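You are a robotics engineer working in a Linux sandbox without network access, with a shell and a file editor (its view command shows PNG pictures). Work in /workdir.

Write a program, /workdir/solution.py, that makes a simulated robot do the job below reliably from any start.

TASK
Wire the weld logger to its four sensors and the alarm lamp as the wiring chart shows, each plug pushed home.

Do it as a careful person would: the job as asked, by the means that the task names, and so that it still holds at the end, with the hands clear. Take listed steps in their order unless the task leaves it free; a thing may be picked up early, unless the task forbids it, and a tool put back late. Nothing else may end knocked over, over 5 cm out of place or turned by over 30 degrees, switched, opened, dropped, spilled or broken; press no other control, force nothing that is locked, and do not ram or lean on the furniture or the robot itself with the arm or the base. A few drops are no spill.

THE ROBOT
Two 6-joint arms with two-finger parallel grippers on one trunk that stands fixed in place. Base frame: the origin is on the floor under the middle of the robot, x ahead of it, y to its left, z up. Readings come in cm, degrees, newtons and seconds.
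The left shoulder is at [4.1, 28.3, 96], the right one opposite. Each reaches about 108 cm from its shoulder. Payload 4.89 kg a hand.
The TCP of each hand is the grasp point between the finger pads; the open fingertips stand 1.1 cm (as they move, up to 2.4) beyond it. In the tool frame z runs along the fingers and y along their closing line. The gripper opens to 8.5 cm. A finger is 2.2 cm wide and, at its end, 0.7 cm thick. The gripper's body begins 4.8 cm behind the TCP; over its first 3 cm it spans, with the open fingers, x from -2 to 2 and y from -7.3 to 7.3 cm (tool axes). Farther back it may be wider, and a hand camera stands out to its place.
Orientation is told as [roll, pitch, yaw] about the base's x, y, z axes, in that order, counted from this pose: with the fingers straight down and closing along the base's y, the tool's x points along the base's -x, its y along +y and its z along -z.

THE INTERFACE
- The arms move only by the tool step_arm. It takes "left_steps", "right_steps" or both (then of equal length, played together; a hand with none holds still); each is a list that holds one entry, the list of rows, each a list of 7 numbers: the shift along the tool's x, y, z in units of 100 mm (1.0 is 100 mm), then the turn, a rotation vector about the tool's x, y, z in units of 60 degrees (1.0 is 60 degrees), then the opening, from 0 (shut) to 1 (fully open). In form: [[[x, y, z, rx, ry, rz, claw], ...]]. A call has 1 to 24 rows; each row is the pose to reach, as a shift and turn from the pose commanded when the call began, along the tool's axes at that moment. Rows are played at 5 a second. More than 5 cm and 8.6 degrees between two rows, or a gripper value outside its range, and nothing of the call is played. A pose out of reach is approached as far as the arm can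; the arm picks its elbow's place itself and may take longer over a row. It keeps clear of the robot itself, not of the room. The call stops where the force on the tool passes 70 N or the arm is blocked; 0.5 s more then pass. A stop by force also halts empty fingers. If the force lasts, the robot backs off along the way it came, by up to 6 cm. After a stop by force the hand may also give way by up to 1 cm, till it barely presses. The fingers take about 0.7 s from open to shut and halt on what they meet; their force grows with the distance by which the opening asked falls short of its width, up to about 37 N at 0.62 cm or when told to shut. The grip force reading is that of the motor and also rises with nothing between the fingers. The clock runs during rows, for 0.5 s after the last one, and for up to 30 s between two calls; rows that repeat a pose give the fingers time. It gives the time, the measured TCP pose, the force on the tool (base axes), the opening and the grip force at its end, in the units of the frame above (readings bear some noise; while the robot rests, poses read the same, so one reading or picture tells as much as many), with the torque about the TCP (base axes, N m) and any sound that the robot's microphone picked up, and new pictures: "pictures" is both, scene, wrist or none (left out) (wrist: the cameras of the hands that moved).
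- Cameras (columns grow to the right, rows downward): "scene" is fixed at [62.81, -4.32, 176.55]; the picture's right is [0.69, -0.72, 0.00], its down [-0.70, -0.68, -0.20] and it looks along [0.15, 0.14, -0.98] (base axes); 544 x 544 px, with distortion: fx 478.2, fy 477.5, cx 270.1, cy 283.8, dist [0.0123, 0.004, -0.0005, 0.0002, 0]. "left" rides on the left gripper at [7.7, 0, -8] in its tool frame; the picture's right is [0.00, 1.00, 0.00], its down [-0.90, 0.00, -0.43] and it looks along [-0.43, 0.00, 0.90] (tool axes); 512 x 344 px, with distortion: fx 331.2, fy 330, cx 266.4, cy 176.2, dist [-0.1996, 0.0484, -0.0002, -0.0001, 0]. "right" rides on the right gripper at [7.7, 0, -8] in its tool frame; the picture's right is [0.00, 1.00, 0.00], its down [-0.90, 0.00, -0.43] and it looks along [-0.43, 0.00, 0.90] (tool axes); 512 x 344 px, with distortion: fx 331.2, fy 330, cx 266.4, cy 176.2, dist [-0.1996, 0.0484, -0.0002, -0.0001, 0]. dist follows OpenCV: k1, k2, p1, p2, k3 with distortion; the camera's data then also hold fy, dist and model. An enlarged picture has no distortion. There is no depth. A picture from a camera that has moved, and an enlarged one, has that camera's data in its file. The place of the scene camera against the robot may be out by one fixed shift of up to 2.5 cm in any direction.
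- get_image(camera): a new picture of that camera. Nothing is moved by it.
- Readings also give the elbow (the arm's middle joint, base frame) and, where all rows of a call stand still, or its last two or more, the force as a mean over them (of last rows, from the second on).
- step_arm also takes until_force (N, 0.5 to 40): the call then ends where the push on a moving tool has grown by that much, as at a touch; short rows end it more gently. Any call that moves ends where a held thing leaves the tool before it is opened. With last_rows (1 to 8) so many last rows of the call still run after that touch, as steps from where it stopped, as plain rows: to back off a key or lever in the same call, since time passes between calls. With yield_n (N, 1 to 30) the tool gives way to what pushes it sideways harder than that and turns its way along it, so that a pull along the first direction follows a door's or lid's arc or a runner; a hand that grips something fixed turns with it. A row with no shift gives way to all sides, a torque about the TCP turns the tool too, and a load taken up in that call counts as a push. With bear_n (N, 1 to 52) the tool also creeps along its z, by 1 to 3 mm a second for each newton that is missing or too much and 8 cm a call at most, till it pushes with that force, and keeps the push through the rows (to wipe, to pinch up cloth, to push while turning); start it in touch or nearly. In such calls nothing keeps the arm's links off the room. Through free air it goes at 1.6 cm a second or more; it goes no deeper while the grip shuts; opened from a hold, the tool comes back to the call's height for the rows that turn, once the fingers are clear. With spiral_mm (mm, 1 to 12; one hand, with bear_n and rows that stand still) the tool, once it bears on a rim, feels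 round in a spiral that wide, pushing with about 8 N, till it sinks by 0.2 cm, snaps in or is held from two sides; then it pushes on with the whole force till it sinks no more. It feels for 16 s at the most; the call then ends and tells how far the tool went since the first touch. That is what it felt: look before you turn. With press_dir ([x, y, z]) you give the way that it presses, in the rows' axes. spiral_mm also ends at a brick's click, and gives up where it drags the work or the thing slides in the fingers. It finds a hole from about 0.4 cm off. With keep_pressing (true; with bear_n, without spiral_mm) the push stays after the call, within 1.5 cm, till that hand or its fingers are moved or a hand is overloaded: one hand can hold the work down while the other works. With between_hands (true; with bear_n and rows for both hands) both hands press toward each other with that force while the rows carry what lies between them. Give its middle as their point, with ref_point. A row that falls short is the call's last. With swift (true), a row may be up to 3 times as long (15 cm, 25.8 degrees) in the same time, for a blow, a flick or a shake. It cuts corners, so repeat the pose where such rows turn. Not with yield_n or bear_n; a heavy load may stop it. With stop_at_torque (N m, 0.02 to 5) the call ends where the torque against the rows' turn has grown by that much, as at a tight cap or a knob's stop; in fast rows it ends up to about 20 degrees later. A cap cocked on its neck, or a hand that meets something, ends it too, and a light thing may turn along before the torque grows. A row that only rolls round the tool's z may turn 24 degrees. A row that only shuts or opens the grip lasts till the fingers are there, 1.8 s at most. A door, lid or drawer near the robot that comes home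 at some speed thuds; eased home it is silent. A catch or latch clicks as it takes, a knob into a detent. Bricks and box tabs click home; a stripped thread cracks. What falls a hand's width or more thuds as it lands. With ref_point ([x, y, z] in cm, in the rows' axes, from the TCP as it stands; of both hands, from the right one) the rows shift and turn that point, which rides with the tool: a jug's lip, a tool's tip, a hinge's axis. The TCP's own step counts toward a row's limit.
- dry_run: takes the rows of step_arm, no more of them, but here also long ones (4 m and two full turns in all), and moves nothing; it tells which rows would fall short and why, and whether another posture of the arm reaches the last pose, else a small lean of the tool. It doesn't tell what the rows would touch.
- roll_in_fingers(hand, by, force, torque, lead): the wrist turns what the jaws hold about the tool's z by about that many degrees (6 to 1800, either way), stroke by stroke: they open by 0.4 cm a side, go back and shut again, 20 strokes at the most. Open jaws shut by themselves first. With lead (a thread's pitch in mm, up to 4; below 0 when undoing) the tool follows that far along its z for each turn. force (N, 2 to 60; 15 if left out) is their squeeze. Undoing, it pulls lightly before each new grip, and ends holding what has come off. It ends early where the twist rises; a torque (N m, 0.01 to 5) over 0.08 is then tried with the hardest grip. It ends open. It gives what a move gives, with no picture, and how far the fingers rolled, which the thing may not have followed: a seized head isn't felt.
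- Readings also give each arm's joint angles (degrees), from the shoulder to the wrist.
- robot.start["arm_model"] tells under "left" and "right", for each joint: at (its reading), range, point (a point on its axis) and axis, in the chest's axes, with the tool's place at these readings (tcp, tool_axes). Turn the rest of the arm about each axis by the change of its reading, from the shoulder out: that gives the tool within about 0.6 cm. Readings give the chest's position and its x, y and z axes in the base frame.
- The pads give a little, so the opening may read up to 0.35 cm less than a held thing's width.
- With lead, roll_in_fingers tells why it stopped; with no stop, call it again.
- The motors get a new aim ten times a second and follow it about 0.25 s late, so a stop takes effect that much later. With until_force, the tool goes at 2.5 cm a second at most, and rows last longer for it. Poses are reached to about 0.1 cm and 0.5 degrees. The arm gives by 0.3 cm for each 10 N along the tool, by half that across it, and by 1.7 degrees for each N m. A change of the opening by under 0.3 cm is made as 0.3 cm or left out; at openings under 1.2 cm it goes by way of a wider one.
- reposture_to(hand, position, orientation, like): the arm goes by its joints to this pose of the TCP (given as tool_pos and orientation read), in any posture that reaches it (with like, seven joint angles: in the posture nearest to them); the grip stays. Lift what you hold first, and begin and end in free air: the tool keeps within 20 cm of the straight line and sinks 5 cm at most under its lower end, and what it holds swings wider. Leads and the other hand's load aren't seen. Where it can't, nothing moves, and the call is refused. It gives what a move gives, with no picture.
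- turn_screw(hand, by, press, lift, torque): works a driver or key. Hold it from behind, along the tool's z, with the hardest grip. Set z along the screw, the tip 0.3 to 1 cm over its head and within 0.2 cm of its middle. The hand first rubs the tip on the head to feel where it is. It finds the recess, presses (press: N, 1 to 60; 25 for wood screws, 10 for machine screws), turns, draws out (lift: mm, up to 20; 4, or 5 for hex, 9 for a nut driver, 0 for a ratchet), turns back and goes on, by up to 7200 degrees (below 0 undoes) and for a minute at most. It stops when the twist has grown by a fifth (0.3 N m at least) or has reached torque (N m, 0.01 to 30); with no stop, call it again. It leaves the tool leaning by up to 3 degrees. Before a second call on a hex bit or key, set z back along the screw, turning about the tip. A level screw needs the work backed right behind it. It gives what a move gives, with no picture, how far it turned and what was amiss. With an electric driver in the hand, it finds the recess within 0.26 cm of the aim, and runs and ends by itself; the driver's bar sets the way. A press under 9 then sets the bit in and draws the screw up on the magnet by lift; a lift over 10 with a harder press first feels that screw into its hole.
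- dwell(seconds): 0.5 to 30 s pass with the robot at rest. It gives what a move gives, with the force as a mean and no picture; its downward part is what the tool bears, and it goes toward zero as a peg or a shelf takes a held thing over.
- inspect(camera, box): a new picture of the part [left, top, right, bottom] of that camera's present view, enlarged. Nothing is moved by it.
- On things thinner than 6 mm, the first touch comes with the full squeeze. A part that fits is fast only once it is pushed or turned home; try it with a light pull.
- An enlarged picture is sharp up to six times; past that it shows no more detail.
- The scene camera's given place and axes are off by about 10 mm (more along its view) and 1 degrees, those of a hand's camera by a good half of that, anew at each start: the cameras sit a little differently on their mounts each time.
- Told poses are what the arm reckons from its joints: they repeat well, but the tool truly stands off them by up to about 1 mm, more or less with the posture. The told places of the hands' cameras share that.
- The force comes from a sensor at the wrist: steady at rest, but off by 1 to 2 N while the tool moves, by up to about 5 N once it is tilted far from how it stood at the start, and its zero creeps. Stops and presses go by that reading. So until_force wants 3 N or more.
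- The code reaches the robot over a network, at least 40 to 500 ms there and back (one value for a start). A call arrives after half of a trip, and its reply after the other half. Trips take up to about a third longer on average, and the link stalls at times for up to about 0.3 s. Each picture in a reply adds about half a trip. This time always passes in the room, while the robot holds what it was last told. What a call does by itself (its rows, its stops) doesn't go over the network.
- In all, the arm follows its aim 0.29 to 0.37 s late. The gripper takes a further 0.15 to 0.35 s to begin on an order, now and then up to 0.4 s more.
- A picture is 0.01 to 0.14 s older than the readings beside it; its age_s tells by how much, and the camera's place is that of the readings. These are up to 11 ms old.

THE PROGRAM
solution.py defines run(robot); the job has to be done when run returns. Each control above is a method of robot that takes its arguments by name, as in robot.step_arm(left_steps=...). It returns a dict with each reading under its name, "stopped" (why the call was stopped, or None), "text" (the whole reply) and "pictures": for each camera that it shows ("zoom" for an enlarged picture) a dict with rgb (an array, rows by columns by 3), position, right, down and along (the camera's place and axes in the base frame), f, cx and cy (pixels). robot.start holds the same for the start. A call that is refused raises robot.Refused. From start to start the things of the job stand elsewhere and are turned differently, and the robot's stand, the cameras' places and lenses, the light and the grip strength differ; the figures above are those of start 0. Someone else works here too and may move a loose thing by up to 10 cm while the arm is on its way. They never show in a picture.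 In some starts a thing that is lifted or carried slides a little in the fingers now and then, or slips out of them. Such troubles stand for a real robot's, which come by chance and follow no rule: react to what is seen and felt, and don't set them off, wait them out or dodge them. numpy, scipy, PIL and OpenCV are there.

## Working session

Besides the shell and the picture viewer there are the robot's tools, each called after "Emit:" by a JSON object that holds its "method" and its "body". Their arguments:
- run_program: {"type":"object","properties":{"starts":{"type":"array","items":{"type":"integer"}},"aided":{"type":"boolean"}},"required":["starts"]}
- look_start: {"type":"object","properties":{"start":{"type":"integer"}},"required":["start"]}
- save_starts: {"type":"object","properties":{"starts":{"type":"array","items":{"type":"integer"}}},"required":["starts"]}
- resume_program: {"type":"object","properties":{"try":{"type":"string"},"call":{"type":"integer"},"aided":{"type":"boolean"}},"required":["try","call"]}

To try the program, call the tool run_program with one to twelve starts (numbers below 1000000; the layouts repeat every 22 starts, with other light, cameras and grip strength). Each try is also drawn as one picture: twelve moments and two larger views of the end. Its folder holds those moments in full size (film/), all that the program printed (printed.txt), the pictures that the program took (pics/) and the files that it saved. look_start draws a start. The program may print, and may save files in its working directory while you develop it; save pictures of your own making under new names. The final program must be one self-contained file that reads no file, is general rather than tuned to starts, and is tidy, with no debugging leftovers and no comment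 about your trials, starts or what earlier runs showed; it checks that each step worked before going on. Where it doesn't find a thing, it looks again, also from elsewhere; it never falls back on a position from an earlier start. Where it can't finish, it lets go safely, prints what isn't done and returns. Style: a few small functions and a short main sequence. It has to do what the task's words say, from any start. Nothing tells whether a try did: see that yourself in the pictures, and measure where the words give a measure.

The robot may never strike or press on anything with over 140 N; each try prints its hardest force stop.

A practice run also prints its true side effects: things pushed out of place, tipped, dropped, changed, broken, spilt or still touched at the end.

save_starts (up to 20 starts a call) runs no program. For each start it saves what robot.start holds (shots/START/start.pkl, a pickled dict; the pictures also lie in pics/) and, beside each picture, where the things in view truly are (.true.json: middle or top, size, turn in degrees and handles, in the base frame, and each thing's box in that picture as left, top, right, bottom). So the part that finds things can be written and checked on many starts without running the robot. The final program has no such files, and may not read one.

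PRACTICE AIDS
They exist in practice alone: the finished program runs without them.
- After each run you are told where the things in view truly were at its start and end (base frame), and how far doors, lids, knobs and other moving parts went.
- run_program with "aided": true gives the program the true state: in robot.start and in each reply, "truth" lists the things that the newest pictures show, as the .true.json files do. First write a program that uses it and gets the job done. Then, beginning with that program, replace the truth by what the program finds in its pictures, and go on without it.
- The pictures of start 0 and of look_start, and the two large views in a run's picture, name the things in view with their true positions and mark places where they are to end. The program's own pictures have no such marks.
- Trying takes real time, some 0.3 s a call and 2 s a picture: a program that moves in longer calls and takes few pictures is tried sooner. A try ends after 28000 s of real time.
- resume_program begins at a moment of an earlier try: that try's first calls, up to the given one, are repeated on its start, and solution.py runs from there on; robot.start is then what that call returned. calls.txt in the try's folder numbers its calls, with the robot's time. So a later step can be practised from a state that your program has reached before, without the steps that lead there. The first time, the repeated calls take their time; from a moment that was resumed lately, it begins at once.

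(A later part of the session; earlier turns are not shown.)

```bash
cd /workdir && cat dev/p4_job.py
```

```text
# ---------------------------------------------------------------- looking

# Where the two hands look from: before the row, the left hand's and the right hand's way left.
VIEWPOINTS = [(17, 21, -17), (13, 13, -25), (20, 40, -36), (13, 29, -9), (27, 21, -17)]


class Job:
    """What is known of the bench: the row, the plugs that are home, and the holds tried."""

    def __init__(self, robot):
        self.hands = left, right = Hand(robot, "left"), Hand(robot, "right")
        left.other, right.other = right, left
        self.row, self.home, self.tried, self.views = None, {}, [], []

    def open_sockets(self, colour):
        return [name for lead, *ends in CHART for name in ends if lead == colour and name not in self.home]

    def seated_plug(self, name):
        return Plug(self.home[name], self.row.socket(name) - NOSE * self.row.inward, self.row.inward, 1)

    def parked(self, hand):
        return (42.0, 48.0 * hand.sign, 104.0), np.zeros(3)

    def move_both(self, hand, stop, other_stop):
        """Bring both hands, open, to their stops; one that is in the other's way goes first."""
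        hand.opening = hand.other.opening = FULL_OPENING
        for mover, goal, other_goal in ((hand.other, other_stop, stop), (hand, stop, other_stop)):
            if mover.sign * (mover.place[1] - other_goal[0][1]) < 22:
                mover.move(goal, settle=0)
        hand.move(stop, settle=2, other_to=other_stop)

    def move_alone(self, hand, place, angles):
        self.move_both(hand, (place, angles), self.parked(hand.other))


def close_ups(job):
    """Pictures of the sockets from both hands, from several sides, as (side, picture) pairs."""
    for hand in job.hands:
        for before, left, z, yaw, tilt in ((9, 24, 85, 0, 22), (7, 24, 87, 40, 15), (6, 15, 86, 0, 3),
                                           (8, 12, 87, -40, 18), (10, 4, 85, 0, 28)):
            place = job.row.point(before, left * hand.sign + 2, z)
            job.move_alone(hand, place, (job.row.yaw + yaw * hand.sign, tilt, 0))
            yield hand.side, hand.view().picture


def find_row(job):
    """Find the sockets, and learn from them how each hand's camera truly sits; False if they don't show."""
    pictures = []
    for x, y in ((72, 19), (76, 26), (68, 16)):
        job.move_both(job.hands[0], *(((x, y * hand.sign - 4, 90), (0, 22, 0)) for hand in job.hands))
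        pictures += [(hand.side, hand.view().picture) for hand in job.hands]
        score, job.row = guess_row(pictures)
        if score < 0.35:
            continue
        pictures += close_ups(job)
        row, mounts = guess_row(pictures)[1], {hand.side: np.zeros(6) for hand in job.hands}
        for reach in (2.4, 2.4, 1.0, 0.3):
            row, mounts, agreeing = adjust(pictures, row, mounts, reach)
        if agreeing >= 1.2 * len(pictures):
            job.row = row
            for hand in job.hands:
                hand.mount = mounts[hand.side]
            return True
    return False


def loose_plugs(job, view):
    """The plugs in a view that lie on the bench and still have a socket to go to."""
    plugs = []
    for colour, _, _ in CHART:
        seated = [job.seated_plug(name).centre for name, lead in job.home.items() if lead == colour]
        least = 0.33 if seated or colour == "white" else 0.22
        for plug in find_plugs(view, colour, job.row, least) if len(seated) < 2 else ():
            sight = unit(plug.centre - view.origin)
            if all(np.linalg.norm(np.cross(centre - view.origin, sight)) > 1.5 for centre in seated):
                plugs.append(plug)
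    return plugs


def bench_view(job, hand):
    """A view from above the bench; the first one tells what hue the bench has in this camera."""
    view = hand.view()
    if hand.bench_hue is None:
        spots = grid(np.arange(8, 26, 0.5), np.arange(-15, 15, 0.5) + 19 * hand.sign)
        points = job.row.point(spots[:, :1], spots[:, 1:], BENCH_Z)
        hue = [np.median(view.sample(name, points)) for name in ("redness", "blueness")]
        view.bench_hue = hand.bench_hue = np.array(hue)
    return view


def survey(job, viewpoints):
    """Look over the bench with both hands: the loose plugs, each with the view that shows it best."""
    shown, job.views, angles = {}, [], (job.row.yaw, -4, 0)
    for before, *lefts in viewpoints:
        job.move_both(job.hands[0], *((job.row.point(before, aside, 103), angles) for aside in lefts))
        job.views += [bench_view(job, hand) for hand in job.hands]
        for view in job.views[-2:]:
            for plug in loose_plugs(job, view):
                aside = abs((plug.centre - view.origin) @ job.row.left)
                plug = plug._replace(score=plug.score - aside / 300)
                shown[plug.score] = plug, view
        plugs = []
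        for colour, _, _ in CHART:
            own = distinct(plug for plug, _ in shown.values() if plug.colour == colour)
            plugs += own[:len(job.open_sockets(colour))]
        if sum(plug.score > 0.28 for plug in plugs) + len(job.home) == len(SOCKETS):
            break
    return [shown[plug.score] for plug in plugs]


def look_at_seats(job, tolerance):
    """Strike off the plugs that have left their sockets, and tell which ones stand out or askew."""
    row, offsets = job.row, {}
    ways = np.array([-row.inward, row.left, UP])
    for hand, left, names in ((job.hands[0], 32, ("CURRENT", "VOLTAGE")), (job.hands[0], 12, ("GAS FLOW", "A")),
                              (job.hands[1], -2, "BCDE"), (job.hands[1], -22, ("WIRE SPEED", "ALARM"))):
        job.move_alone(hand, row.point(5, left, 89), (row.yaw, 8, 0))
        for name in filter(job.home.get, names):
            plug = job.seated_plug(name)
            view = hand.enlarged(plug.centre)
            seen = fit_outline(view, plug, ways, (0.6, 0.2, 0, 0), (25, 9, 1, 1))
            if seen.score < 0.3 or find_ring(view, row.socket(name), row.left, 0.3) is not None:
                del job.home[name]
            else:
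                offsets[hand, name] = ways[:2] @ (seen.centre - plug.centre)
    usual_out, usual_aside = np.median(list(offsets.values()) or [(0, 0)], 0)
    return [seat for seat, (out, aside) in offsets.items()
            if max(out - usual_out, abs(aside - usual_aside)) > tolerance]


# ---------------------------------------------------------------- choosing

def socket_costs(job, plug, loose):
    """A cost for each socket that the plug may go to.

    Its lead would hang over what lies before the socket, and drags its other end if it goes nose first."""
    row = job.row
    before, left, _ = row.local(np.reshape([other.centre for other in loose], (-1, 3)))
    costs, names = {}, job.open_sockets(plug.colour)
    for name in names:
        beneath = (1.2 * ramp(before, 16, 8) + 4 * ramp(before, 9, 6)) * ramp(abs(left - SOCKETS[name]), 11, 7)
        forward = ((row.socket(name) - plug.centre) @ row.left) * (plug.axis @ row.left)
        costs[name] = beneath.sum() + (len(names) - 1) * 4 * ramp(forward, -5, 10)
    return costs


def repeat_cost(job, hold):
    """Holds like those that have failed at this spot cost more."""
    total = 0
    for old in (old for old in job.tried if old.plug.colour == hold.plug.colour):
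        gap, moved = np.linalg.norm([old.place - hold.place, old.plug.centre - hold.plug.centre], axis=1)
        total += (1 + (old.widths == hold.widths) + 2 * (gap < 0.4)) * (moved < 1.2)
        total += 3 * ramp(gap, 7, 2) * (old.widths == hold.widths == ON_LEAD and moved < 4)
    return total


def cheapest(job, holds):
    holds = [hold._replace(cost=hold.cost + repeat_cost(job, hold)) for hold in holds if hold.cost < np.inf]
    return min(holds, key=lambda hold: hold.cost, default=None)


def obstacles(job, loose):
    """The spines of the loose plugs, of those that are home, and of their leads' first stretch."""
    seated = [job.seated_plug(name) for name in job.home]
    leads = [plug._replace(centre=plug.centre - 3 * plug.axis) for plug in seated]
    return np.reshape([plug_spine(plug) for plug in loose + seated + leads], (-1, 3))


def lead_cover(job, colour, before):
    """The points of a line along the bench that this lead covers."""
    points = job.row.point(before, np.arange(-60, 70, 0.2)[:, None], LEAD_Z)
    return points[np.max([view.sample("soft " + colour, points) for view in job.views], 0) > 0.6]


def overhang(job, plug):
    """From 0 to 1, how far a lead that is plugged in nowhere has gone over the bench's edge."""
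    at_edge = lead_cover(job, plug.colour, BENCH_DEPTH - 0.8)
    on_bench = np.linalg.norm(at_edge - plug.centre, axis=1).min(initial=LEAD_LENGTH)
    return ramp(on_bench, 28, 12) * (len(job.open_sockets(plug.colour)) == 2)


def plug_holds(job, hands, plug, view, loose):
    """All ways to take the plug itself."""
    loose = [other for other in loose if axis_gap(other, plug) > 1.0]
    others, sockets = obstacles(job, loose), socket_costs(job, plug, loose)
    sockets = {name: cost - min(sockets.values()) for name, cost in sockets.items()}
    doubt, slip = 6 * ramp(plug.score, 0.35, 0.15), 5 * overhang(job, plug)
    return [hold._replace(cost=hold.cost + doubt + slip * (hold.widths == ON_ENDS)) for hand in hands
            for hold in (*side_holds(hand, view, job.row, plug, others, sockets),
                         *end_holds(hand, view, job.row, plug, others))]


def holds_along(job, plug, course, loose):
    others = obstacles(job, loose)
    return [hold for hand in job.hands for hold in lead_holds(hand, job.views, job.row, plug, course, others)]


def lost_end(job, name):
    """Follow the lead from a socket to where it ends or hangs over the edge: the course from there back."""
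    row, colour = job.row, job.home[name]
    tail = row.socket(name) + (TAIL - NOSE) * row.inward
    eye = min((view.origin for view in job.views), key=lambda eye: abs((eye - tail) @ row.left))
    start = eye + (tail - eye) * (eye[2] - LEAD_Z) / (eye[2] - SOCKET_Z)
    course = follow_lead(job.views, row, colour, start, -row.inward, LEAD_LENGTH + 8)
    if row.local(course[-1])[0] > BENCH_DEPTH - 1.5:
        for point in lead_cover(job, colour, BENCH_DEPTH - 1):
            if np.linalg.norm(course - point, axis=1).min() > 1.2:
                back = follow_lead(job.views, row, colour, point, row.inward, 40, course)
                return (back if len(back) > 8 else course)[::-1]
    return course[::-1]


def lead_of(job, plug):
    """The course of a plug's lead from its tail; it is surest followed from the end that is home."""
    course = np.zeros((0, 3))
    for name in (name for name, colour in job.home.items() if colour == plug.colour):
        course = lost_end(job, name)
        gaps = np.linalg.norm(course[:24] - plug.centre, axis=1)
        if gaps.min() < 1.5:
            return course[gaps.argmin() + 5:]
    tail = plug.centre + TAIL * plug.axis
    return follow_lead(job.views, job.row, plug.colour, tail, -plug.axis, 42, passed=course[-50:])


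def best_hold(job, plug, view, loose):
    """The cheapest way to move this plug on, or None."""
    holds = plug_holds(job, job.hands, plug, view, loose)
    if not (best := cheapest(job, holds)) or best.cost > 2.8:
        best = cheapest(job, holds + holds_along(job, plug, lead_of(job, plug), loose))
    return best


def hold_on_lost(job, name, loose):
    """The cheapest way to get at the unseen plug whose lead comes from this socket, or None."""
    row, course = job.row, lost_end(job, name)
    if len(course) < 12:
        return None
    plug = Plug(job.home[name], course[0] + 0.45 * UP, unit(course[0] - course[4]), 0)
    if row.local(course[0])[0] < BENCH_DEPTH - 1.5:
        return cheapest(job, holds_along(job, plug, course[6:], loose + [plug]))
    hand = min(job.hands, key=lambda hand: abs(course[0, 1] - 25 * hand.sign))
    depth = max(LEAD_LENGTH - len(course) / 2 - 13, 5)
    place = row.point(BENCH_DEPTH + 1.5, row.local(course[0] + 2 * plug.axis)[1], BENCH_Z - depth)
    return cheapest(job, (Hold(4 + abs(out), hand, plug, place - out * row.inward, np.array([row.yaw, 36, 0]),
                               FULL_OPENING, ON_LEAD) for out in (0, 1.8, -1.8)))


def risk(job, plug):
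    """How much can go wrong while a plug waits: it may get shut in, or its lead go over the edge."""
    before = job.row.local(plug.centre)[0]
    total = 5 * ramp(before, 8, 4) + ramp(before, 20, 0) * 4 + 3 * ramp(before, 17, 26) + 9 * overhang(job, plug)
    if len(job.open_sockets(plug.colour)) == 2:
        total += 1.7 * sum(len(lead_cover(job, plug.colour, BENCH_DEPTH - gap)) > 0 for gap in (0.8, 2.3, 4, 6))
    return total


def choose(job, sightings):
    """The hold to try next: cheap ones, and those on plugs at risk, go first."""
    def urgency(hold):
        hung_over = min(socket_costs(job, hold.plug, loose).values()) if hold.target else 0
        return hold.cost + hung_over - risk(job, hold.plug)

    loose = [plug for plug, _ in sightings]
    holds = [best_hold(job, plug, view, loose) for plug, view in sightings]
    holds += [hold_on_lost(job, name, loose) for name, colour in job.home.items()
              if job.open_sockets(colour) and all(plug.colour != colour for plug in loose)]
    return min(filter(None, holds), key=urgency, default=None)


def view_from_above(job, hold, point):
    for tilt in (0, 10, 20):
        angles = np.array([hold.angles[0], tilt, hold.angles[2] / 2])
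        place = point - tool_axes(angles) @ (2, 0, 16)
        if hold.hand.reach_to_spare(place, angles) > 0:
            break
    job.move_alone(hold.hand, place, angles)
    return hold.hand.view()


def look_at_plug(job, hold, loose):
    """Look at the plug from just above, and plan the hold anew from that picture."""
    plug, view = hold.plug, view_from_above(job, hold, hold.plug.centre)
    seen = loose_plugs(job, view)
    near = [p for p in seen if p.colour == plug.colour and np.linalg.norm(p.centre - plug.centre) < 3]
    if not near:
        return None
    plug = min(near, key=lambda p: np.linalg.norm(p.centre - plug.centre) - 2 * p.score)
    others = [p for p in seen if p.score > 0.5 and view.sees(p.centre, 20)]
    others += [p for p in loose if all(axis_gap(p, q) > 1.0 for q in others + [hold.plug])]
    return cheapest(job, plug_holds(job, [hold.hand], plug, view, others))


def look_at_lead(job, hold, loose):
    """Look at the lead from just above, and plan the hold anew from that picture."""
    view, k = view_from_above(job, hold, hold.lead[-1]), max(len(hold.lead) - 8, 0)
    way = unit(hold.lead[k + 2] - hold.lead[k])
    course = np.vstack([hold.lead[:k], follow_lead([view], job.row, hold.plug.colour, hold.lead[k], way, 9)])
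    return cheapest(job, lead_holds(hold.hand, [view], job.row, hold.plug, course, obstacles(job, loose), k + 2))


def drawn_along(hold, shifts):
    """How far the plug goes for each shift of the hand: a long lead only pulls."""
    if hold.lead is None:
        return shifts
    length, gaps = len(hold.lead) / 2 - TAIL, (hold.place + shifts - hold.plug.centre) * (1, 1, 0)
    pulled = unit(gaps) * (np.linalg.norm(gaps, axis=1, keepdims=True) - length).clip(0)
    return shifts + (pulled - shifts) * ramp(length, 5, 10)


def free_spot(job, hold):
    """The hand's shift that brings the plug to a near spot with room all round."""
    row, plug = job.row, hold.plug
    spots = grid(np.arange(7.5, BENCH_DEPTH - 2, 0.7), np.arange(-24, 24.1, 0.7) + row.local(hold.place)[1])
    shifts = row.point(spots[:, :1], spots[:, 1:], hold.place[2]) - hold.place
    moves = drawn_along(hold, shifts)
    before, left, _ = row.local(plug.centre + moves)
    cost = 0.12 * np.linalg.norm(shifts, axis=1) + (abs(before - 14) - 4).clip(0) ** 2 / 6
    for weight, along, across in ((8, (-2.8, 3), (-1, 1)), (10, (-1.8, 1.2), (-2.2, 2.2)), (3, (-4, 4), (-3, 3))):
        points = patch(plug, along, across) + moves[:, None]
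        clutter = np.max([view.sample("clutter", points) for view in job.views], 0)
        cost += weight * np.where(row.local(points)[0] > 0.4, clutter, 0.3).mean(1)
    for name, colour in job.home.items():
        cost += 3 * ramp(before, 13, 8) * ramp(abs(left - SOCKETS[name]), 7, 3)
        if colour == plug.colour:
            slack = LEAD_LENGTH - 5 - (0 if hold.lead is None else len(hold.lead) / 2)
            cost += 2 * (np.linalg.norm(spots - (4.7, SOCKETS[name]), axis=1) - slack).clip(0)
    sockets = dict.fromkeys(job.open_sockets(plug.colour), 0)
    takers = [hand for hand in job.hands if best_socket(hand, row, sockets, TILT)[1]]
    for k in cost.argsort():
        above, angles = plug.centre + moves[k] + 6 * UP, (yaw_of(plug.axis), TILT, 0)
        if (hold.hand.reach_to_spare(hold.place + shifts[k] + 4 * UP, hold.angles) > 0
                and any(hand.reach_to_spare(above, angles) > 1.5 for hand in takers)):
            return shifts[k]
    return np.zeros(3)


# ---------------------------------------------------------------- handling

def has_plug(hand):
    return hand.width > 0.7


def has_anything(hand):
    return hand.width > ON_LEAD[0]


def let_go(hand, back=np.zeros(3)):
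    hand.grip(hand.width + 1)
    hand.shift(3 * UP + 0.15 * back, (91 - hand.place[2]) * UP + back, step=2.2, settle=0)


def take(hold):
    """Come down on the plug and grip it: the hold as it came to be, or None.

    A grip with the mere fingertips will move a plug, but not push it home."""
    hand, fingers = hold.hand, tool_axes(hold.angles)[:, 2]
    way = unit(fingers - hold.plug.axis * (fingers @ hold.plug.axis))
    hand.opening = hold.opening
    hand.move((hold.place - 10 * way, hold.angles), (hold.place - 6 * way, hold.angles), step=2.5)
    if hand.move((hold.place - 1.6 * way, hold.angles), step=0.7, settle=2, until_force=4.5):
        hand.move((hold.place, hold.angles), step=0.2, until_force=3.5)
    if (short := (hold.place - hand.place) @ way) < 0.7:
        hand.grip(3.45 if hold.widths == ON_ENDS else 0)
        if hold.widths[0] < hand.width < hold.widths[1]:
            return hold._replace(place=hand.place, target=hold.target if short < 0.4 else None)
        hand.grip(hold.opening)
    hand.shift(-4 * way, -14 * way, step=2, settle=0)
    return None


def carry(job, hand, place, angles, height):
    """Take a plug over the leads and clear of the devices; False if it snags or slips out."""
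    def clear_of_row(point):
        return np.r_[(point - job.row.inward * max(8 - job.row.local(point)[0], 0))[:2], BENCH_Z + height]

    stops = (clear_of_row(hand.place), hand.angles), (clear_of_row(place), angles), (place, angles)
    return hand.move(*stops, step=3, settle=2, until_force=4.5) and has_anything(hand)


def lay_down(job, hold, shift):
    """Put the held plug down as it lay, by `shift` from where it was taken."""
    hand, place = hold.hand, hold.place + shift
    if has_anything(hand):
        carry(job, hand, place + 1.5 * UP, hold.angles, max(6.5, hand.place[2] - BENCH_Z))
    if has_anything(hand):
        hand.shift((place[2] - hand.place[2]) * UP, step=0.3, until_force=3.5)
    let_go(hand)


def fish(job, hold):
    """Take a lead that hangs over the edge low down, and lay its plug on the bench."""
    hand, row = hold.hand, job.row
    outside = hold.place - 5 * row.inward
    above = np.r_[outside[:2], BENCH_Z + 20]
    job.move_alone(hand, above, hold.angles)
    if hand.move((outside, hold.angles), (hold.place, hold.angles), step=1, until_force=6):
        hand.grip(0)
    if not ON_LEAD[0] < hand.width < ON_BARREL[1]:
        hand.grip(FULL_OPENING)
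    angles = np.array([row.yaw - 90 * hand.sign, TILT, 0])
    hand.move((np.r_[outside[:2], hand.place[2]], hold.angles), (above, hold.angles), (above, angles), step=3)
    if hand.width < ON_BARREL[1]:
        plug = hold.plug._replace(centre=hold.plug.centre + 7 * row.inward, axis=-row.inward)
        hold = hold._replace(plug=plug, place=plug.centre - 12 * plug.axis + 4 * UP, angles=angles)
        lay_down(job, hold, free_spot(job, hold))


def seen_in_hand(hand, guess, face):
    """The plug as it truly lies in the fingers; a tip that rests on the face tells its distance."""
    view = hand.enlarged(guess.centre)
    sight, across = unit(guess.centre - view.origin), hand.axes[:, 1]
    directions = np.array([np.cross(sight, across), sight, across])
    seen = fit_outline(view, guess, directions, (1.6, 1.5, 0.24, 24), (33, 11, 5, 13))
    gap = (face - seen.centre - TIP * seen.axis) @ guess.axis
    return seen._replace(centre=seen.centre + sight * gap / (sight @ guess.axis) * (abs(gap) < 0.4))


def push_home(hand, row, place, angles):
    """Push the held plug straight in, firmly; True if it snaps home."""
    snaps = hand.heard.count("snap")
    hand.move((place + 1.5 * row.inward, angles), step=0.16, settle=0, until_force=22)
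    return hand.heard.count("snap") > snaps and has_plug(hand)


def plug_in(job, hold, held):
    """Bring the plug, held just before its socket, home; after a miss, see how it lies and aim anew."""
    hand, row, socket = hold.hand, job.row, job.row.socket(hold.target)
    tilt, missed = hold.angles[1], False
    for _ in range(4):
        guess = hold.plug._replace(centre=hand.place + hand.axes @ held, axis=row.inward)
        seen = seen_in_hand(hand, guess, socket)
        off = seen.centre + TIP * seen.axis - guess.centre - TIP * guess.axis
        rise = np.degrees(np.arcsin(seen.axis[2]))
        slid = seen.score > 0.58 and (abs(off[2]) > 0.25 or abs(rise) > 4 or np.linalg.norm(off) > 0.7)
        if slid or missed:
            held, tilt = held + (seen.centre - guess.centre) @ hand.axes * (1, 0, 1), tilt - rise
        held = held + (0, off @ hand.axes[:, 1], 0)
        place, angles = seat_pose(row, hold.target, held, np.clip(tilt, -2, 35))
        if seen.score < 0.45 or not has_plug(hand) or not -8 < tilt < 40:
            return False
        hand.move((place - 1.7 * row.inward, angles), step=0.4, settle=2)
        if push_home(hand, row, place, angles):
            return True
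        missed = True
    return False


def wire(job, hold):
    """Take the held plug to its socket and plug it in, or else lay it down again."""
    hand, row = hold.hand, job.row
    held = (hold.plug.centre - hold.place) @ tool_axes(hold.angles) * (1, 0, 1)
    place, angles = seat_pose(row, hold.target, held, hold.angles[1])
    if not carry(job, hand, place - 2.6 * row.inward, angles, 9.5):
        lay_down(job, hold, 0)
    elif plug_in(job, hold, held):
        job.home[hold.target] = hold.plug.colour
        let_go(hand, -4 * row.inward)
    else:
        lay_down(job, hold, free_spot(job, hold))


def press_again(job, hand, name):
    """Grip a plug that is in its socket, and push it right home."""
    plug, row = job.seated_plug(name), job.row
    place, angles = seat_pose(row, name, np.array([-0.2, 0, 1.9]), TILT)
    job.move_alone(hand, place + 12 * UP, angles)
    if take(Hold(0, hand, plug, place - 0.3 * row.inward, angles, 2.7, ON_BARREL)):
        push_home(hand, row, place, angles)
        let_go(hand, -4 * row.inward)


def advance(job):
    """Plug in a loose plug, or else move it to where it can be taken well; False if none is found."""
    for viewpoints in (VIEWPOINTS[:2], VIEWPOINTS[2:]):
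        sightings = survey(job, viewpoints)
        if rough := choose(job, sightings):
            break
    else:
        return False
    if rough.place[2] < BENCH_Z:
        job.tried.append(rough)
        fish(job, rough)
        return True
    look = look_at_plug if rough.lead is None else look_at_lead
    hold = look(job, rough, [plug for plug, _ in sightings])
    worse = hold and hold.cost > rough.cost + 2.5 and not repeat_cost(job, hold)
    job.tried.append(rough if worse else hold or rough)
    if hold and not worse and (hold := take(hold)):
        if hold.target:
            wire(job, hold)
        else:
            lay_down(job, hold, free_spot(job, hold))
    return True


def plug_in_loose(job):
    """Go on while plugs are loose; after a pop, see which one was pulled out."""
    while len(job.home) < len(SOCKETS) and len(job.tried) < 60:
        pops = job.hands[0].heard.count("pop")
        if not advance(job):
            return
        if job.hands[0].heard.count("pop") > pops:
            look_at_seats(job, np.inf)


def wire_all(job):
    """Plug in what is loose, press home what stands out, and tell the sockets where a plug still does.

    A lead that is moved tugs at its neighbours, so the first round counts every plug as standing out."""
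    standing_out = []
    for tolerance in (-np.inf, 0.1, 0.14, 0.14):
        for hand, name in standing_out:
            press_again(job, hand, name)
        plug_in_loose(job)
        plugged_in = len(job.home)
        standing_out = look_at_seats(job, tolerance)
        if len(job.home) == plugged_in and not standing_out:
            break
    return [name for _, name in standing_out]


def run(robot):
    job = Job(robot)
    doubtful = wire_all(job) if find_row(job) else []
    job.move_alone(job.hands[0], *job.parked(job.hands[0]))
    for name in SOCKETS:
        if name not in job.home or name in doubtful:
            print("Not done: no plug is seen to be home in", name)
```

```bash
cd /workdir && cat dev/p3_plan.py && cat dev/ed.py && cat dev/wrap.txt && cat dev/t_end2.py
```

```text
# ---------------------------------------------------------------- ways to hold a plug

# `widths` are the limits of what the gripper reads if the hold is good; `target` is the socket, if the
# plug can go to one; `lead` is the course from the plug to the fingers, if they hold its lead.
Hold = namedtuple("Hold", "cost hand plug place angles opening widths target lead", defaults=[None, None])
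ON_BARREL, ON_ENDS, ON_LEAD = (1.35, 1.65), (3.95, 4.85), (0.15, 0.5)
TILT = 12.0


def gripper_points(opening):
    """Points on the outside of the fingers, their links, the body and the camera (tool frame)."""
    gap, tip = opening / 2, fingertip(opening)
    outline = np.array([(1.1, gap + 0.7, tip), (1.2, gap + 1.4, tip - 0.8), (1.3, gap + 1.6, tip - 3.6),
                        (1.5, gap + 3.25, tip - 5), (2.0, 4.9 + gap / 2, -5.0),
                        (2.0, 6.25 + gap / 4, -7.3), (3.8, 3.8, -9.0)])
    pad = grid([1.1], [gap + 0.1], tip - np.arange(0, 4.0))
    outline = np.vstack([outline, (outline[1:] + outline[:-1]) / 2, pad])
    sides = grid([-1, 0, 1], [-1, 1], [1])
    camera = grid([5.5, 7.7, 9.9], [-2, 0, 2], [-6])
    return np.vstack([(outline[:, None] * sides).reshape(-1, 3), camera])


def device_clearance(row, points):
    before, left, z = row.local(points)
    top = BENCH_Z + np.where(np.abs(left) < 12, 9.0, 8.0)
    beside = np.maximum(left - 40.5, -31.5 - left)
    housings = np.max([before, z - top, beside], 0)
    fittings = np.max([before + 1.2, z - BENCH_Z - 14, beside, 13 - np.abs(left)], 0)
    return min(housings.min(), fittings.min())


def plug_spine(plug):
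    return plug.centre + np.linspace(-1.6, 1.9, 6)[:, None] * plug.axis


def crowding(row, place, angles, opening, others):
    """A cost for how near the gripper comes to the devices and to the spines of other plugs."""
    points = place + gripper_points(opening) @ tool_axes(angles).T
    if device_clearance(row, points) < 0.2:
        return np.inf
    points = np.vstack([points + k * UP for k in (0, 0.7, 1.4)])
    gap = np.linalg.norm(points[:, None] - others, axis=2).min(initial=9) - RADIUS
    return 12 * max(0.17 - gap, 0)


def patch(plug, along, across):
    """Points on the bench beside a plug, between the given limits."""
    spots = grid(np.linspace(*along, 9), np.linspace(*across, 5))
    return plug.centre - 0.15 * UP + spots @ np.array([plug.axis, np.cross(UP, plug.axis)])


def litter(view, row, points):
    """A cost for the leads, and more so the plugs, that cover these points of the bench."""
    before = row.local(points)[0]
    cover = view.sample("clutter", points) + 3 * view.sample("bulk", points)
    return (cover * (before > 0.4) * (before < BENCH_DEPTH - 0.3)).mean()


def overlaid(view, plug, low, high):
    """How much of a stretch of a plug another lead covers; on its metal a white one doesn't show."""
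    stations = np.arange(low, high, 0.15)
    points = plug.centre + 0.7 * UP + stations[:, None] * plug.axis
    cover = [view.sample(colour, points) * (colour != "white" or stations < NUT - 0.3)
             for colour, _, _ in CHART if colour != plug.colour]
    return np.max(cover, 0).sum() * 0.15


def seat_pose(row, socket, held, tilt):
    """The tool's pose that puts a plug home whose middle is at `held` in the tool frame."""
    angles = np.array([row.yaw, tilt, 0.0])
    return row.socket(socket) - NOSE * row.inward - tool_axes(angles) @ held, angles


def best_socket(hand, row, sockets, tilt):
    """The cost and name of the best socket within reach; with none, the plug is only moved."""
    spare = {name: hand.reach_to_spare(*seat_pose(row, name, [-0.3, 0, 1.9], tilt)) for name in sockets}
    return min(((cost + max(3 - spare[name], 0) / 4, name) for name, cost in sockets.items()
                if spare[name] > 0), default=(4.5, None))


def side_holds(hand, view, row, plug, others, sockets):
    """Ways to take a plug across its barrel, upright or leaning away from something."""
    yaw, across = hand.wrist_yaw(yaw_of(plug.axis)), np.cross(UP, plug.axis)
    skew = np.degrees(np.arccos(min(heading(yaw) @ plug.axis, 1)))
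    blurred_rim = RADIUS + 3.4 / view.pixels_per_cm()
    for tilt, lean in ((TILT, 0), (4, -7), (4, 7), (4, -13), (4, 13)) if skew < 16 else ():
        angles = np.array([yaw, tilt, lean])
        axes, plugging = tool_axes(angles), best_socket(hand, row, sockets, tilt)
        margins = [(1.1, 1.1)] if lean else list(product((1.1, 1.55), repeat=2))
        for along, (left, right) in product((-1.4, -0.8, -0.3, 0.3, 1.4), margins):
            place = plug.centre + along * plug.axis + (left - right) / 2 * across
            lowest = place[2] + (gripper_points(left + right) @ axes[2]).min()
            place += (BENCH_Z + 0.03 - lowest) / axes[2, 2] * axes[:, 2]
            if hand.reach_to_spare(place + 4 * UP, angles) < 0:
                continue
            cost, target = plugging if along < 0.5 else (4.0, None)
            cost += crowding(row, place, angles, left + right, others) + skew / 10 + abs(lean) / 9
            cost += 0.5 * (along + 0.3) ** 2 * (along < 0.5) + 0.3 * (3.1 - left - right)
            stretch = (along - 1.2, along + 1.2)
            cost += 8 * overlaid(view, plug, *stretch)
            for side, inner in ((1, left), (-1, right)):
                cost += 6 * litter(view, row, patch(plug, stretch, (side * blurred_rim, side * (inner + 0.1))))
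                cost += (2 + abs(lean) / 3) * litter(
                    view, row, patch(plug, stretch, (side * inner, side * (inner + 0.8))))
            yield Hold(cost, hand, plug, place, angles, left + right, ON_BARREL, target)


def end_holds(hand, view, row, plug, others):
    """Ways to pinch a plug between its tip and its shoulder, one finger riding over the boot.

    This needs no room beside the plug, but serves only to lay it elsewhere."""
    length, opening = TIP - SHOULDER, 6.4
    for side, tilt, offset in product((1, -1), (8, 18, 28), (0, -0.45, 0.45)):
        angles = np.array([hand.wrist_yaw(yaw_of(plug.axis) - 90 * side), tilt, -7 * side])
        axes, shoulder = tool_axes(angles), (offset, -side * (length + 0.1) / 2, fingertip(length) + 0.17)
        place = plug.centre + SHOULDER * plug.axis - axes @ shoulder
        if (abs(heading(angles[0]) @ plug.axis) > 0.02 or hand.reach_to_spare(place + 4 * UP, angles) < 0
                or place[2] + (gripper_points(length) @ axes[2]).min() < BENCH_Z - 0.2):
            continue
        cost = 3 + abs(offset) + tilt / 40 + abs(angles[0]) / 300 + crowding(row, place, angles, opening, others)
        cost += 6 * overlaid(view, plug, -3.6, -1.4) + 2 * overlaid(view, plug, -1.4, TIP)
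        cost += litter(view, row, patch(plug, (TIP + 0.3, TIP + 2), (-1.1, 1.1)))
        yield Hold(cost, hand, plug, place, angles, opening, ON_ENDS)


def lead_holds(hand, views, row, plug, course, others, first=2):
    """Ways to take a plug by its lead, whose course begins at its tail, to draw it elsewhere."""
    opening = 2.0
    for k, side in product(range(first, min(len(course) - 2, 80), 2), (1, -1)):
        piece = plug._replace(centre=course[k], axis=unit(course[k - 2] - course[k + 2]))
        angles = np.array([hand.wrist_yaw(yaw_of(side * piece.axis)), 0, 0])
        place = np.r_[course[k, :2], BENCH_Z - 0.05 + fingertip(opening)]
        if abs(heading(angles[0]) @ piece.axis) < 0.98 or hand.reach_to_spare(place + 4 * UP, angles) < 0:
            continue
        view = min(views, key=lambda view: np.linalg.norm(view.origin - place))
        cost = 2.7 + k / 12 + abs(angles[0]) / 300 + crowding(row, place, angles, opening, others)
        between = patch(piece, (-1.3, 1.3), (-1, 1))
        cost += 25 * sum(view.sample(colour, between).mean() for colour, _, _ in CHART if colour != plug.colour)
        cost += 4 * (1 - view.sample(plug.colour, course[k - 2:k + 3]).mean())
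        cost += 9 * sum(litter(view, row, patch(piece, (-1.8, 1.8), (0.45 * s, 1.9 * s))) for s in (1, -1))
        yield Hold(cost, hand, plug, place, angles, opening, ON_LEAD, None, course[:k + 1])
def sub(p,*pairs):
    p='/workdir/dev/'+p; s=open(p).read()
    for a,b in pairs:
        assert s.count(a)==1,(p,a,s.count(a))
        s=s.replace(a,b)
    open(p,'w').write(s)
find_row survey choose look_at_plug look_at_lead fish take carry free_spot lay_down is_fast plug_in look_at_seats press_againimport sys,glob,pickle,re,numpy as np
rows=[]
for f in sorted(sum((glob.glob(f'/workdir/runs/{p}*/log.txt') for p in sys.argv[1:]),[])):
    run=f.split('/')[3]; L=open(f).read().splitlines(); d=pickle.load(open(f.replace('log.txt','rec.pkl'),'rb')); by={e['n']:e for e in d['rec']}
    for i,l in enumerate(L):
        m=re.search(r'\[(\d+) t\d+\] look_at_plug: Hold\(end (\w) (\w+) .*ang\[(.*)\] .* z(\S+) ->',l)
        if not m: continue
        n=int(m[1]); T=[]
        while by.get(n+1+len(T),{}).get('fn')=='take': T.append(by[n+1+len(T)]['r'])
        if len(T)<3: continue
        s='left' if m[2]=='l' else 'right'
        k=next((k for k,r in enumerate(T) if r[s+'_width']<5.5),None)
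        if k is None: rows.append((9,0,0,0,run,n,0)); continue
        short=T[k-1][s+'_tool_pos'][2]-float(m[5]); lost=any('carry' in x and 'left the tool' in x for x in L[i:i+7])
        rows.append((round(short,2),T[k][s+'_width'],round(T[k][s+'_force'][2],1),round(T[k][s+'_tool_pos'][2]-T[k-1][s+'_tool_pos'][2],2),run,n,lost))
rows.sort()
for lo,hi in ((-1,0),(0,.05),(.05,.1),(.1,.2),(.2,.3),(.3,.4),(.4,.5),(.5,.8),(8,10)):
    B=[r for r in rows if lo<=r[0]<hi]
    if B: print(lo,hi,len(B),'held',sum(3.95<r[1]<4.85 for r in B),'lost',sum(r[6] for r in B),'Fz max',max(r[2] for r in B))
for r in rows:
    if r[0]<9 and (r[0]>.2 or not 3.95<r[1]<4.85): print(r)
```

```bash
cd /workdir && cat dev/p1_vision.py
```

```text
"""Wire the weld logger to its sensors and the alarm lamp. Lengths in cm, angles in degrees.

The hands' cameras find the row of sockets. Then, plug by plug: look over the bench, choose a hold,
take the plug and push it home, or lay it where it can be taken better. Last, check every socket.
"""
from collections import namedtuple
from itertools import product

import cv2
import numpy as np
from scipy import ndimage
from scipy.optimize import least_squares
from scipy.spatial.transform import Rotation

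# The wiring chart: lead, device, input of the logger.
CHART = [("green", "GAS FLOW", "A"), ("red", "CURRENT", "B"), ("blue", "VOLTAGE", "D"),
         ("white", "ALARM", "C"), ("yellow", "WIRE SPEED", "E")]

# The row of devices: each socket's distance to the left of the logger's middle.
SOCKETS = {"CURRENT": 36.5, "VOLTAGE": 27.0, "GAS FLOW": 17.5, "A": 8.0, "B": 4.0, "C": 0.0,
           "D": -4.0, "E": -8.0, "WIRE SPEED": -17.5, "ALARM": -27.0}
BENCH_DEPTH = 28.0
BENCH_Z, SOCKET_Z, RING_RADIUS = 74.0, 77.53, 0.57

# A plug, along its axis from its middle: boot, coloured barrel, metal nut, metal nose.
TAIL, SHOULDER, NUT, NOSE, TIP = -2.8, -1.6, 0.93, 1.9, 2.8
RADIUS, NOSE_RADIUS = 0.75, 0.45
LEAD_LENGTH, LEAD_Z = 57.0, 74.3

# Hues as (log red/green, log blue/green), counted from the hue of the bench top.
HUES = {"red": (0.8, 0.11), "blue": (-0.4, 0.66), "green": (-0.72, -0.29),
        "yellow": (0.09, -0.82), "grey": (-0.07, 0.16)}

UP = np.array([0.0, 0.0, 1.0])
Plug = namedtuple("Plug", "colour centre axis score")


def unit(v):
    return v / np.linalg.norm(v, axis=-1, keepdims=True)


def heading(yaw, rise=0.0):
    yaw, rise = np.broadcast_arrays(np.radians(yaw), np.radians(rise))
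    return np.stack([np.cos(yaw) * np.cos(rise), np.sin(yaw) * np.cos(rise), np.sin(rise)], -1)


def yaw_of(v):
    return np.degrees(np.arctan2(v[1], v[0]))


def ramp(x, low, high):
    return np.clip((x - low) / (high - low), 0, 1)


def grid(*ranges):
    return np.stack(np.meshgrid(*ranges, indexing="ij"), -1).reshape(-1, len(ranges))


# ---------------------------------------------------------------- pictures

class View:
    """A picture with its camera, whose told place and axes `mount` corrects.

    `pads` are the corners of the finger pads, which must not be taken for anything else."""

    def __init__(self, picture, mount=np.zeros(6), bench_hue=None, pads=()):
        self.picture, self.bench_hue, self.pads, self.layers = picture, bench_hue, pads, {}
        told = np.array([picture["right"], picture["down"], picture["along"]], float)
        self.origin = picture["position"] + mount[:3] @ told
        self.axes = Rotation.from_rotvec(mount[3:], degrees=True).as_matrix() @ told
        self.focal = np.array([picture["f"], picture.get("fy", picture["f"])])
        self.middle = np.array([picture["cx"], picture["cy"]])
        self.dist = picture.get("dist", np.zeros(5))

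    def project(self, points):
        q = (points - self.origin) @ self.axes.T
        x, y = np.clip(np.moveaxis(q[..., :2] / np.maximum(q[..., 2:], 0.1), -1, 0), -1.5, 1.5)
        k1, k2, p1, p2, k3 = self.dist
        r = x * x + y * y
        gain = 1 + r * (k1 + r * (k2 + r * k3))
        bent = np.stack([x * gain + 2 * p1 * x * y + p2 * (r + 2 * x * x),
                         y * gain + 2 * p2 * x * y + p1 * (r + 2 * y * y)], -1)
        return bent * self.focal + self.middle

    def pixels_per_cm(self):
        return self.focal[0] / (self.origin[2] - BENCH_Z)

    def sees(self, points, margin=8):
        pixel, size = self.project(points), np.array(self.picture["rgb"].shape[1::-1])
        return ((pixel > margin) & (pixel < size - margin)).all(-1)

    def sample(self, name, points, outside=0.0):
        """The values of a layer where the points appear."""
        pixel = self.project(points)
        return ndimage.map_coordinates(self.layer(name), [pixel[..., 1], pixel[..., 0]],
                                       order=1, cval=outside)

    def layer(self, name):
        if name not in self.layers:
            self.layers[name] = self.make_layer(name).astype(np.float32)
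        return self.layers[name]

    def make_layer(self, name):
        rgb = self.picture["rgb"].astype(np.float32)
        if name == "light":
            return np.log(rgb.mean(2) + 15)
        if name in ("redness", "blueness"):
            log = np.log(cv2.GaussianBlur(rgb, (0, 0), 0.8) + 8)
            return log[..., 0 if name == "redness" else 2] - log[..., 1]
        if name.startswith("soft "):
            return cv2.GaussianBlur(self.layer(name[5:]), (0, 0), 0.12 * self.pixels_per_cm())
        if name == "open":
            mask = np.ones(rgb.shape[:2], np.uint8)
            for corners in self.pads:
                cv2.fillConvexPoly(mask, cv2.convexHull(self.project(corners).astype(np.int32)), 0)
            return mask
        hue = np.dstack([self.layer("redness"), self.layer("blueness")]) - self.bench_hue
        if name == "bench":
            return ramp(np.linalg.norm(hue, axis=2), 0.11, 0.05)
        if name == "shine":
            weight = self.layer("bench") ** 2 + 1e-4
            blur = lambda image: ndimage.uniform_filter(ndimage.uniform_filter(image, 41), 41)
            return self.layer("light") - blur(weight * self.layer("light")) / blur(weight)
        if name == "clutter":
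            return np.max([self.layer(n) for n in ("red", "blue", "green", "yellow", "metal")], 0)
        if name == "bulk":
            size = int(0.9 * self.pixels_per_cm()) | 1
            disc = cv2.getStructuringElement(cv2.MORPH_ELLIPSE, (size, size))
            return cv2.morphologyEx(self.layer("clutter"), cv2.MORPH_OPEN, disc)
        if name == "metal":
            return self.layer("grey") * ramp(self.layer("shine"), -0.8, -0.55)
        if name == "white":
            return self.layer("grey") * ramp(self.layer("shine"), -0.1, 0.12)
        share = hue @ HUES[name] / np.dot(HUES[name], HUES[name])
        astray = np.abs(hue @ unit(np.array([HUES[name][1], -HUES[name][0]])))
        if name == "grey":
            return (ramp(share, 0.2, 0.75) * ramp(share, 2.6, 1.9) * ramp(astray, 0.16, 0.08)
                    * self.layer("open"))
        return ramp(share, 0.3, 0.75) * ramp(astray / np.maximum(share, 0.3), 0.45, 0.3)


# ---------------------------------------------------------------- the row of sockets

class Row:
    """The row of devices: `middle` is the logger's middle socket, `inward` points into it."""

    def __init__(self, x, y, yaw):
        self.pose, self.middle = np.array([x, y, yaw]), np.array([x, y, SOCKET_Z])
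        self.yaw, self.inward, self.left = yaw, heading(yaw), heading(yaw + 90)

    def socket(self, name):
        return self.middle + SOCKETS[name] * self.left

    def point(self, before, left, z):
        return self.middle - before * self.inward + left * self.left + (z - SOCKET_Z) * UP

    def local(self, points):
        """Distance before the front faces, distance to the left, height."""
        d = points - self.middle
        return -d @ self.inward, d @ self.left, points[..., 2]


def ring_score(view, centres, left, spokes=16):
    """How well a socket's thin bright ring shows round each centre."""
    ridges = []
    for angle in np.arange(spokes) * 2 * np.pi / spokes:
        spoke = RING_RADIUS * (np.cos(angle) * left + np.sin(angle) * UP)
        inner, ring, outer = (view.sample("light", centres + k * spoke, 9) for k in (0.55, 1, 1.45))
        ridges.append(np.minimum(ring - np.maximum(inner, outer), 0.5))
    return np.sort(ridges, 0)[:spokes * 3 // 4].mean(0)


def guess_row(pictures):
    """The score and the rough place of the row that puts the most sockets on rings.

    Each picture may be out by a shift and a scale of its own."""
    xs, ys = np.arange(72, 102, 0.12), np.arange(-70, 70, 0.12)
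    points, yaws = grid(xs, ys, [SOCKET_Z]), np.arange(-10, 10.1, 1.25)
    fronts, middles = np.arange(74, 100, 0.3), np.arange(-30, 25, 0.3)
    spots = grid(fronts, middles) + np.multiply.outer(list(SOCKETS.values()), heading(yaws + 90))[..., None, :2]
    total = 0
    for view in (View(picture) for _, picture in pictures):
        score, seen = np.zeros(len(points)), view.sees(points)
        score[seen] = ring_score(view, points[seen], heading(90), 12)
        score = np.clip(score, 0, 0.12).reshape(len(xs), len(ys))
        evidence = ndimage.gaussian_filter(ndimage.maximum_filter(score, 9), 2)
        fits, eye = 0, view.origin[:2]
        for scale in np.arange(0.88, 1.13, 0.04):
            cells = np.moveaxis(eye + (spots - eye) * scale - (xs[0], ys[0]), -1, 0) / 0.12
            fits = np.maximum(fits, ndimage.map_coordinates(evidence, cells, order=0).sum(0))
        fits = fits.reshape(len(yaws), len(fronts), len(middles))
        total = total + ndimage.gaussian_filter(ndimage.maximum_filter(fits, (3, 9, 7)), (1.2, 3, 2))
    yaw, front, middle = np.unravel_index(total.argmax(), total.shape)
    return total.max(), Row(fronts[front], middles[middle], yaws[yaw])


def find_ring(view, guess, left, reach):
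    """The centre of the ring near a guess, in the plane of the face, or None."""
    if not view.sees(guess, 12):
        return None
    for span, step, blur in ((reach, 0.06, 1), (0.09, 0.015, 1.5)):
        steps = np.arange(-span, span + 1e-6, step)
        centres = guess + grid(steps, steps) @ np.array([left, UP])
        score = ring_score(view, centres, left, 24).reshape(len(steps), -1)
        score = ndimage.gaussian_filter(score, blur)
        guess = centres[score.argmax()]
    return guess if score.max() > 0.045 else None


def find_rings(view, row, reach):
    """The sockets' rings in a view, by name; all are out of place by much the same, up to `reach`."""
    steps, depths = np.arange(-reach, reach + 1e-6, 0.06), np.linspace(-reach, reach, 5) * 0.7
    shifts, total = grid(depths, steps, steps) @ view.axes[::-1], np.zeros((5, len(steps), len(steps)))
    for socket in filter(view.sees, map(row.socket, SOCKETS)):
        score = ring_score(view, socket + shifts, row.left).clip(0, 0.15).reshape(total.shape)
        total += ndimage.gaussian_filter(ndimage.maximum_filter(score, (1, 9, 9)), (0, 3, 3))
    shift = shifts[total.argmax()]
    rings = {name: find_ring(view, row.socket(name) + shift, row.left, 0.7) for name in SOCKETS}
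    return {name: ring for name, ring in rings.items() if ring is not None}


def adjust(pictures, row, mounts, reach):
    """Fit the row's place and the hand cameras' mounts to the rings in (side, picture) pairs.

    Also tells how many rings agree with the fit, for the camera that has the fewest."""
    sightings = []
    for side, picture in pictures:
        view = View(picture, mounts[side])
        if rings := find_rings(view, row, reach):
            points = np.array(list(rings.values()))
            scale = np.linalg.norm(points - view.origin, axis=1)[:, None] / view.focal
            sightings.append((side, picture, list(rings), view.project(points), scale))

    def unpack(x):
        return Row(*x[:3]), dict(zip(mounts, x[3:].reshape(-1, 6)))

    def misses(x):
        row, mounts = unpack(x)
        return np.vstack([np.zeros((0, 2))] + [
            (View(picture, mounts[side]).project(np.array([row.socket(n) for n in names])) - pixels)
            * scale for side, picture, names, pixels, scale in sightings])

    fit = least_squares(lambda x: np.r_[misses(x).ravel() / 0.04, x[3:] / 1.0],
                        np.concatenate([row.pose, *mounts.values()]), loss="soft_l1")
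    sides = [side for side, _, names, *_ in sightings for _ in names]
    agreeing = [side for side, miss in zip(sides, misses(fit.x)) if np.linalg.norm(miss) < 0.1]
    return *unpack(fit.x), min(map(agreeing.count, mounts))


# ---------------------------------------------------------------- plugs

def plug_probes():
    """Points (along, across, toward the camera) that a plug's parts cover or leave free."""
    def flanks(stations, across):
        return [(s, side * t, 0) for s in stations for t in across for side in (-1, 1)]

    def arcs(stations):
        return [(s, RADIUS * np.sin(a), RADIUS * np.cos(a)) for s in stations for a in (-0.7, 0, 0.7)]

    barrel, nut, near = (-1.3, -0.6, 0.1, 0.7), (1.3, 1.65), np.array([0.07, 0.22])
    return [np.array(points) for points in (
        flanks(barrel, RADIUS - near) + arcs([-1.2, -0.4, *(NUT - near)]) + flanks([-2, -2.6], [0.15]),
        flanks(nut, RADIUS - near) + arcs(NUT + near) + flanks(TIP - near, [0.1, 0.35]),
        flanks(barrel, RADIUS + near) + flanks([-2.3, -2.8], [0.68]),
        flanks(nut, RADIUS + near) + flanks([2.6], NOSE_RADIUS + near) + flanks(TIP + near, [0.1, 0.3]))]


PROBES = plug_probes()


def facing(view, centres, axes):
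    """For each plug the directions along it, across it, and toward the camera."""
    across = unit(np.cross(view.origin - centres, axes))
    return np.stack([axes, across, np.cross(axes, across)], 1)


def plug_score(view, colour, centres, axes):
    """How well a plug of this colour shows at each pose, up to 1."""
    sight, frames = view.origin - centres, facing(view, centres, axes)
    body, head, by_body, by_head = (centres[:, None] + probes @ frames for probes in PROBES)
    rim = -np.sign((sight * axes).sum(1))[:, None, None] * NOSE_RADIUS * 0.85 * frames[:, None, 2]
    head[:, -8:] += rim
    by_head[:, -8:] += rim
    body, by_body = view.sample(colour, body).mean(1), view.sample(colour, by_body).mean(1)
    head, by_head = view.sample("metal", head).mean(1), view.sample("metal", by_head).mean(1)
    return (body - 0.7 * by_body).clip(0) * (0.3 + 0.7 * (head - 0.7 * by_head))


def fit_plug(view, colour, centre, yaw):
    """Refine the place and heading of a plug that lies on the bench."""
    pose, steps = np.r_[centre, yaw], np.linspace(-1, 1, 5)
    for k in range(5):
        poses = pose + grid(0.6 * steps, 0.6 * steps, [0], 12 * steps) / 2 ** k
        score = plug_score(view, colour, poses[:, :3], heading(poses[:, 3]))
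        pose = poses[score.argmax()]
    return Plug(colour, pose[:3], heading(pose[3]), score.max())


def distinct(plugs):
    """The best of the plugs that stand for the same one."""
    kept = []
    for plug in sorted(plugs, key=lambda p: -p.score):
        if all(axis_gap(plug, other) > 1.0 for other in kept):
            kept.append(plug)
    return kept


def axis_gap(a, b):
    along = np.linspace(-1.3, 1.7, 7)[:, None]
    ends = (a.centre + along * a.axis)[:, None] - (b.centre + along * b.axis)
    return np.linalg.norm(ends[..., :2], axis=2).min()


def find_plugs(view, colour, row, least):
    """The plugs of one colour that lie on the bench before the devices and score at least so well."""
    befores, lefts = np.arange(0.4, BENCH_DEPTH + 1, 0.2), np.arange(-60, 70, 0.2)
    spots = grid(befores, lefts)
    points = row.point(spots[:, :1], spots[:, 1:], BENCH_Z + RADIUS)
    cover = view.sample(colour, points).reshape(len(befores), -1) > 0.5
    depth = ndimage.distance_transform_edt(cover).ravel() * 0.2
    found, turns = [], grid([-0.8, 0, 0.8], np.arange(0, 360, 15))
    for _ in range(14):
        if depth.max() < 0.55:
            break
        seed = points[depth.argmax()]
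        depth[np.linalg.norm(points - seed, axis=1) < 1.1] = 0
        axes = heading(turns[:, 1])
        centres = seed + turns[:, :1] * axes
        score = plug_score(view, colour, centres, axes)
        ahead = axes @ axes[score.argmax()] > 0
        for k in (score.argmax(), np.where(ahead, -1, score).argmax()):
            if score[k] > 0.12:
                found.append(fit_plug(view, colour, centres[k], turns[k, 1]))
    return distinct(p for p in found if p.score > least)


def plug_outline():
    """Lines (along, across, toward the camera) that show as edges from behind and above a plug."""
    def rim(station, radius, low, high):
        angle = np.radians(np.linspace(low, high, 7))
        return np.c_[np.full(7, station), radius * np.sin(angle), radius * np.cos(angle)]

    half = np.array([rim(-2.86, 0.31, 80, 130), np.linspace((-2.7, 0.32, 0), (-2.1, 0.42, 0), 7),
                     rim(-1.5, 0.73, 85, 125), np.linspace((-1.2, 0.71, 0), (0.8, 0.69, 0), 7),
                     rim(0.9, 0.71, 5, 65), rim(1.75, 0.74, 5, 75), rim(2.66, 0.5, 5, 75)])
    return np.concatenate([half, half * (1, -1, 1)])


OUTLINE = plug_outline()


def outline_score(view, centres, axes, blur):
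    """How strong the picture's edges are along the outline of a plug at each pose."""
    width = blur * view.focal[0] / np.linalg.norm(centres[0] - view.origin)
    pixels = view.project(centres[:, None, None] + OUTLINE @ facing(view, centres, axes)[:, None])
    normals = unit(np.gradient(pixels, axis=2))[..., ::-1] * (1, -1) * width
    image = cv2.GaussianBlur(np.log(view.picture["rgb"] + np.float32(15)), (0, 0), 0.7 * width)
    inner, outer = (cv2.remap(image, np.float32(pixels + k * normals).reshape(len(centres), -1, 2), None,
                              cv2.INTER_LINEAR, borderMode=cv2.BORDER_REPLICATE) for k in (-1, 1))
    return np.sqrt(np.linalg.norm(inner - outer, axis=2)).mean(1)


def fit_outline(view, guess, directions, spans, counts):
    """Move a plug along three directions, and raise its tip, till its outline lies on edges."""
    poses = grid(*(np.linspace(-span, span, count) for span, count in zip(spans, counts)))
    steps = np.unique(grid(*[(-2, 0, 2)] * 4) * spans / counts, axis=0)
    for stage, blur in enumerate((0.06, 0.04, 0.04, 0.025, 0.025, 0.025), 1):
        centres, axes = guess.centre + poses[:, :3] @ directions, heading(yaw_of(guess.axis), poses[:, 3])
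        score = outline_score(view, centres, axes, blur)
        best = np.argsort(-score)[:50]
        poses = (poses[best, None] + steps * 0.65 ** stage).reshape(-1, 4)
    return Plug(guess.colour, centres[best[0]], axes[best[0]], score[best[0]])


# ---------------------------------------------------------------- leads

def follow_lead(views, row, colour, start, direction, length, passed=np.zeros((0, 3))):
    """The course of a lead over the bench, as points half a cm apart, from about a start.

    Raised stretches show elsewhere in each view, so the nearest view counts as far as it goes."""
    views = sorted(views, key=lambda view: abs((view.origin - start) @ row.left))
    offsets, turns = np.linspace(-0.8, 0.8, 9), np.array([-20, -10, -4, 0, 4, 10, 20])
    paths = (np.r_[start[:2], LEAD_Z] + offsets[:, None] * np.cross(UP, direction))[:, None]
    yaws, scores, best = np.full(9, yaw_of(direction)), -offsets ** 2, (0, paths[4])
    for _ in range(int(2 * length)):
        parent, turn = grid(np.arange(len(paths)), turns).T
        yaws = yaws[parent] + turn
        points = paths[parent, -1] + 0.5 * heading(yaws)
        before = row.local(points)[0]
        gaps = [np.linalg.norm(old - points[:, None], axis=2) for old in (paths[parent, :-3], passed)]
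        worth = np.where(np.hstack(gaps).min(1, initial=9) > 0.8, 1, 0.3) * (abs(before - BENCH_DEPTH / 2) < 13.7)
        cover = np.select([view.sees(points, 3) for view in views],
                          [view.sample("soft " + colour, points) for view in views])
        scores = scores[parent] + cover * worth - 0.3 - (turn / 45) ** 2
        order = np.argsort(-scores)
        first = np.unique(np.c_[points[:, :2] // 0.2, yaws // 10][order], axis=0, return_index=True)[1]
        keep = order[np.sort(first)[:120]]
        paths = np.concatenate([paths[parent[keep]], points[keep, None]], 1)
        yaws, scores = yaws[keep], scores[keep]
        if scores[0] > best[0]:
            best = scores[0], paths[0]
        if scores[0] < best[0] - 5:
            break
    return best[1]
```

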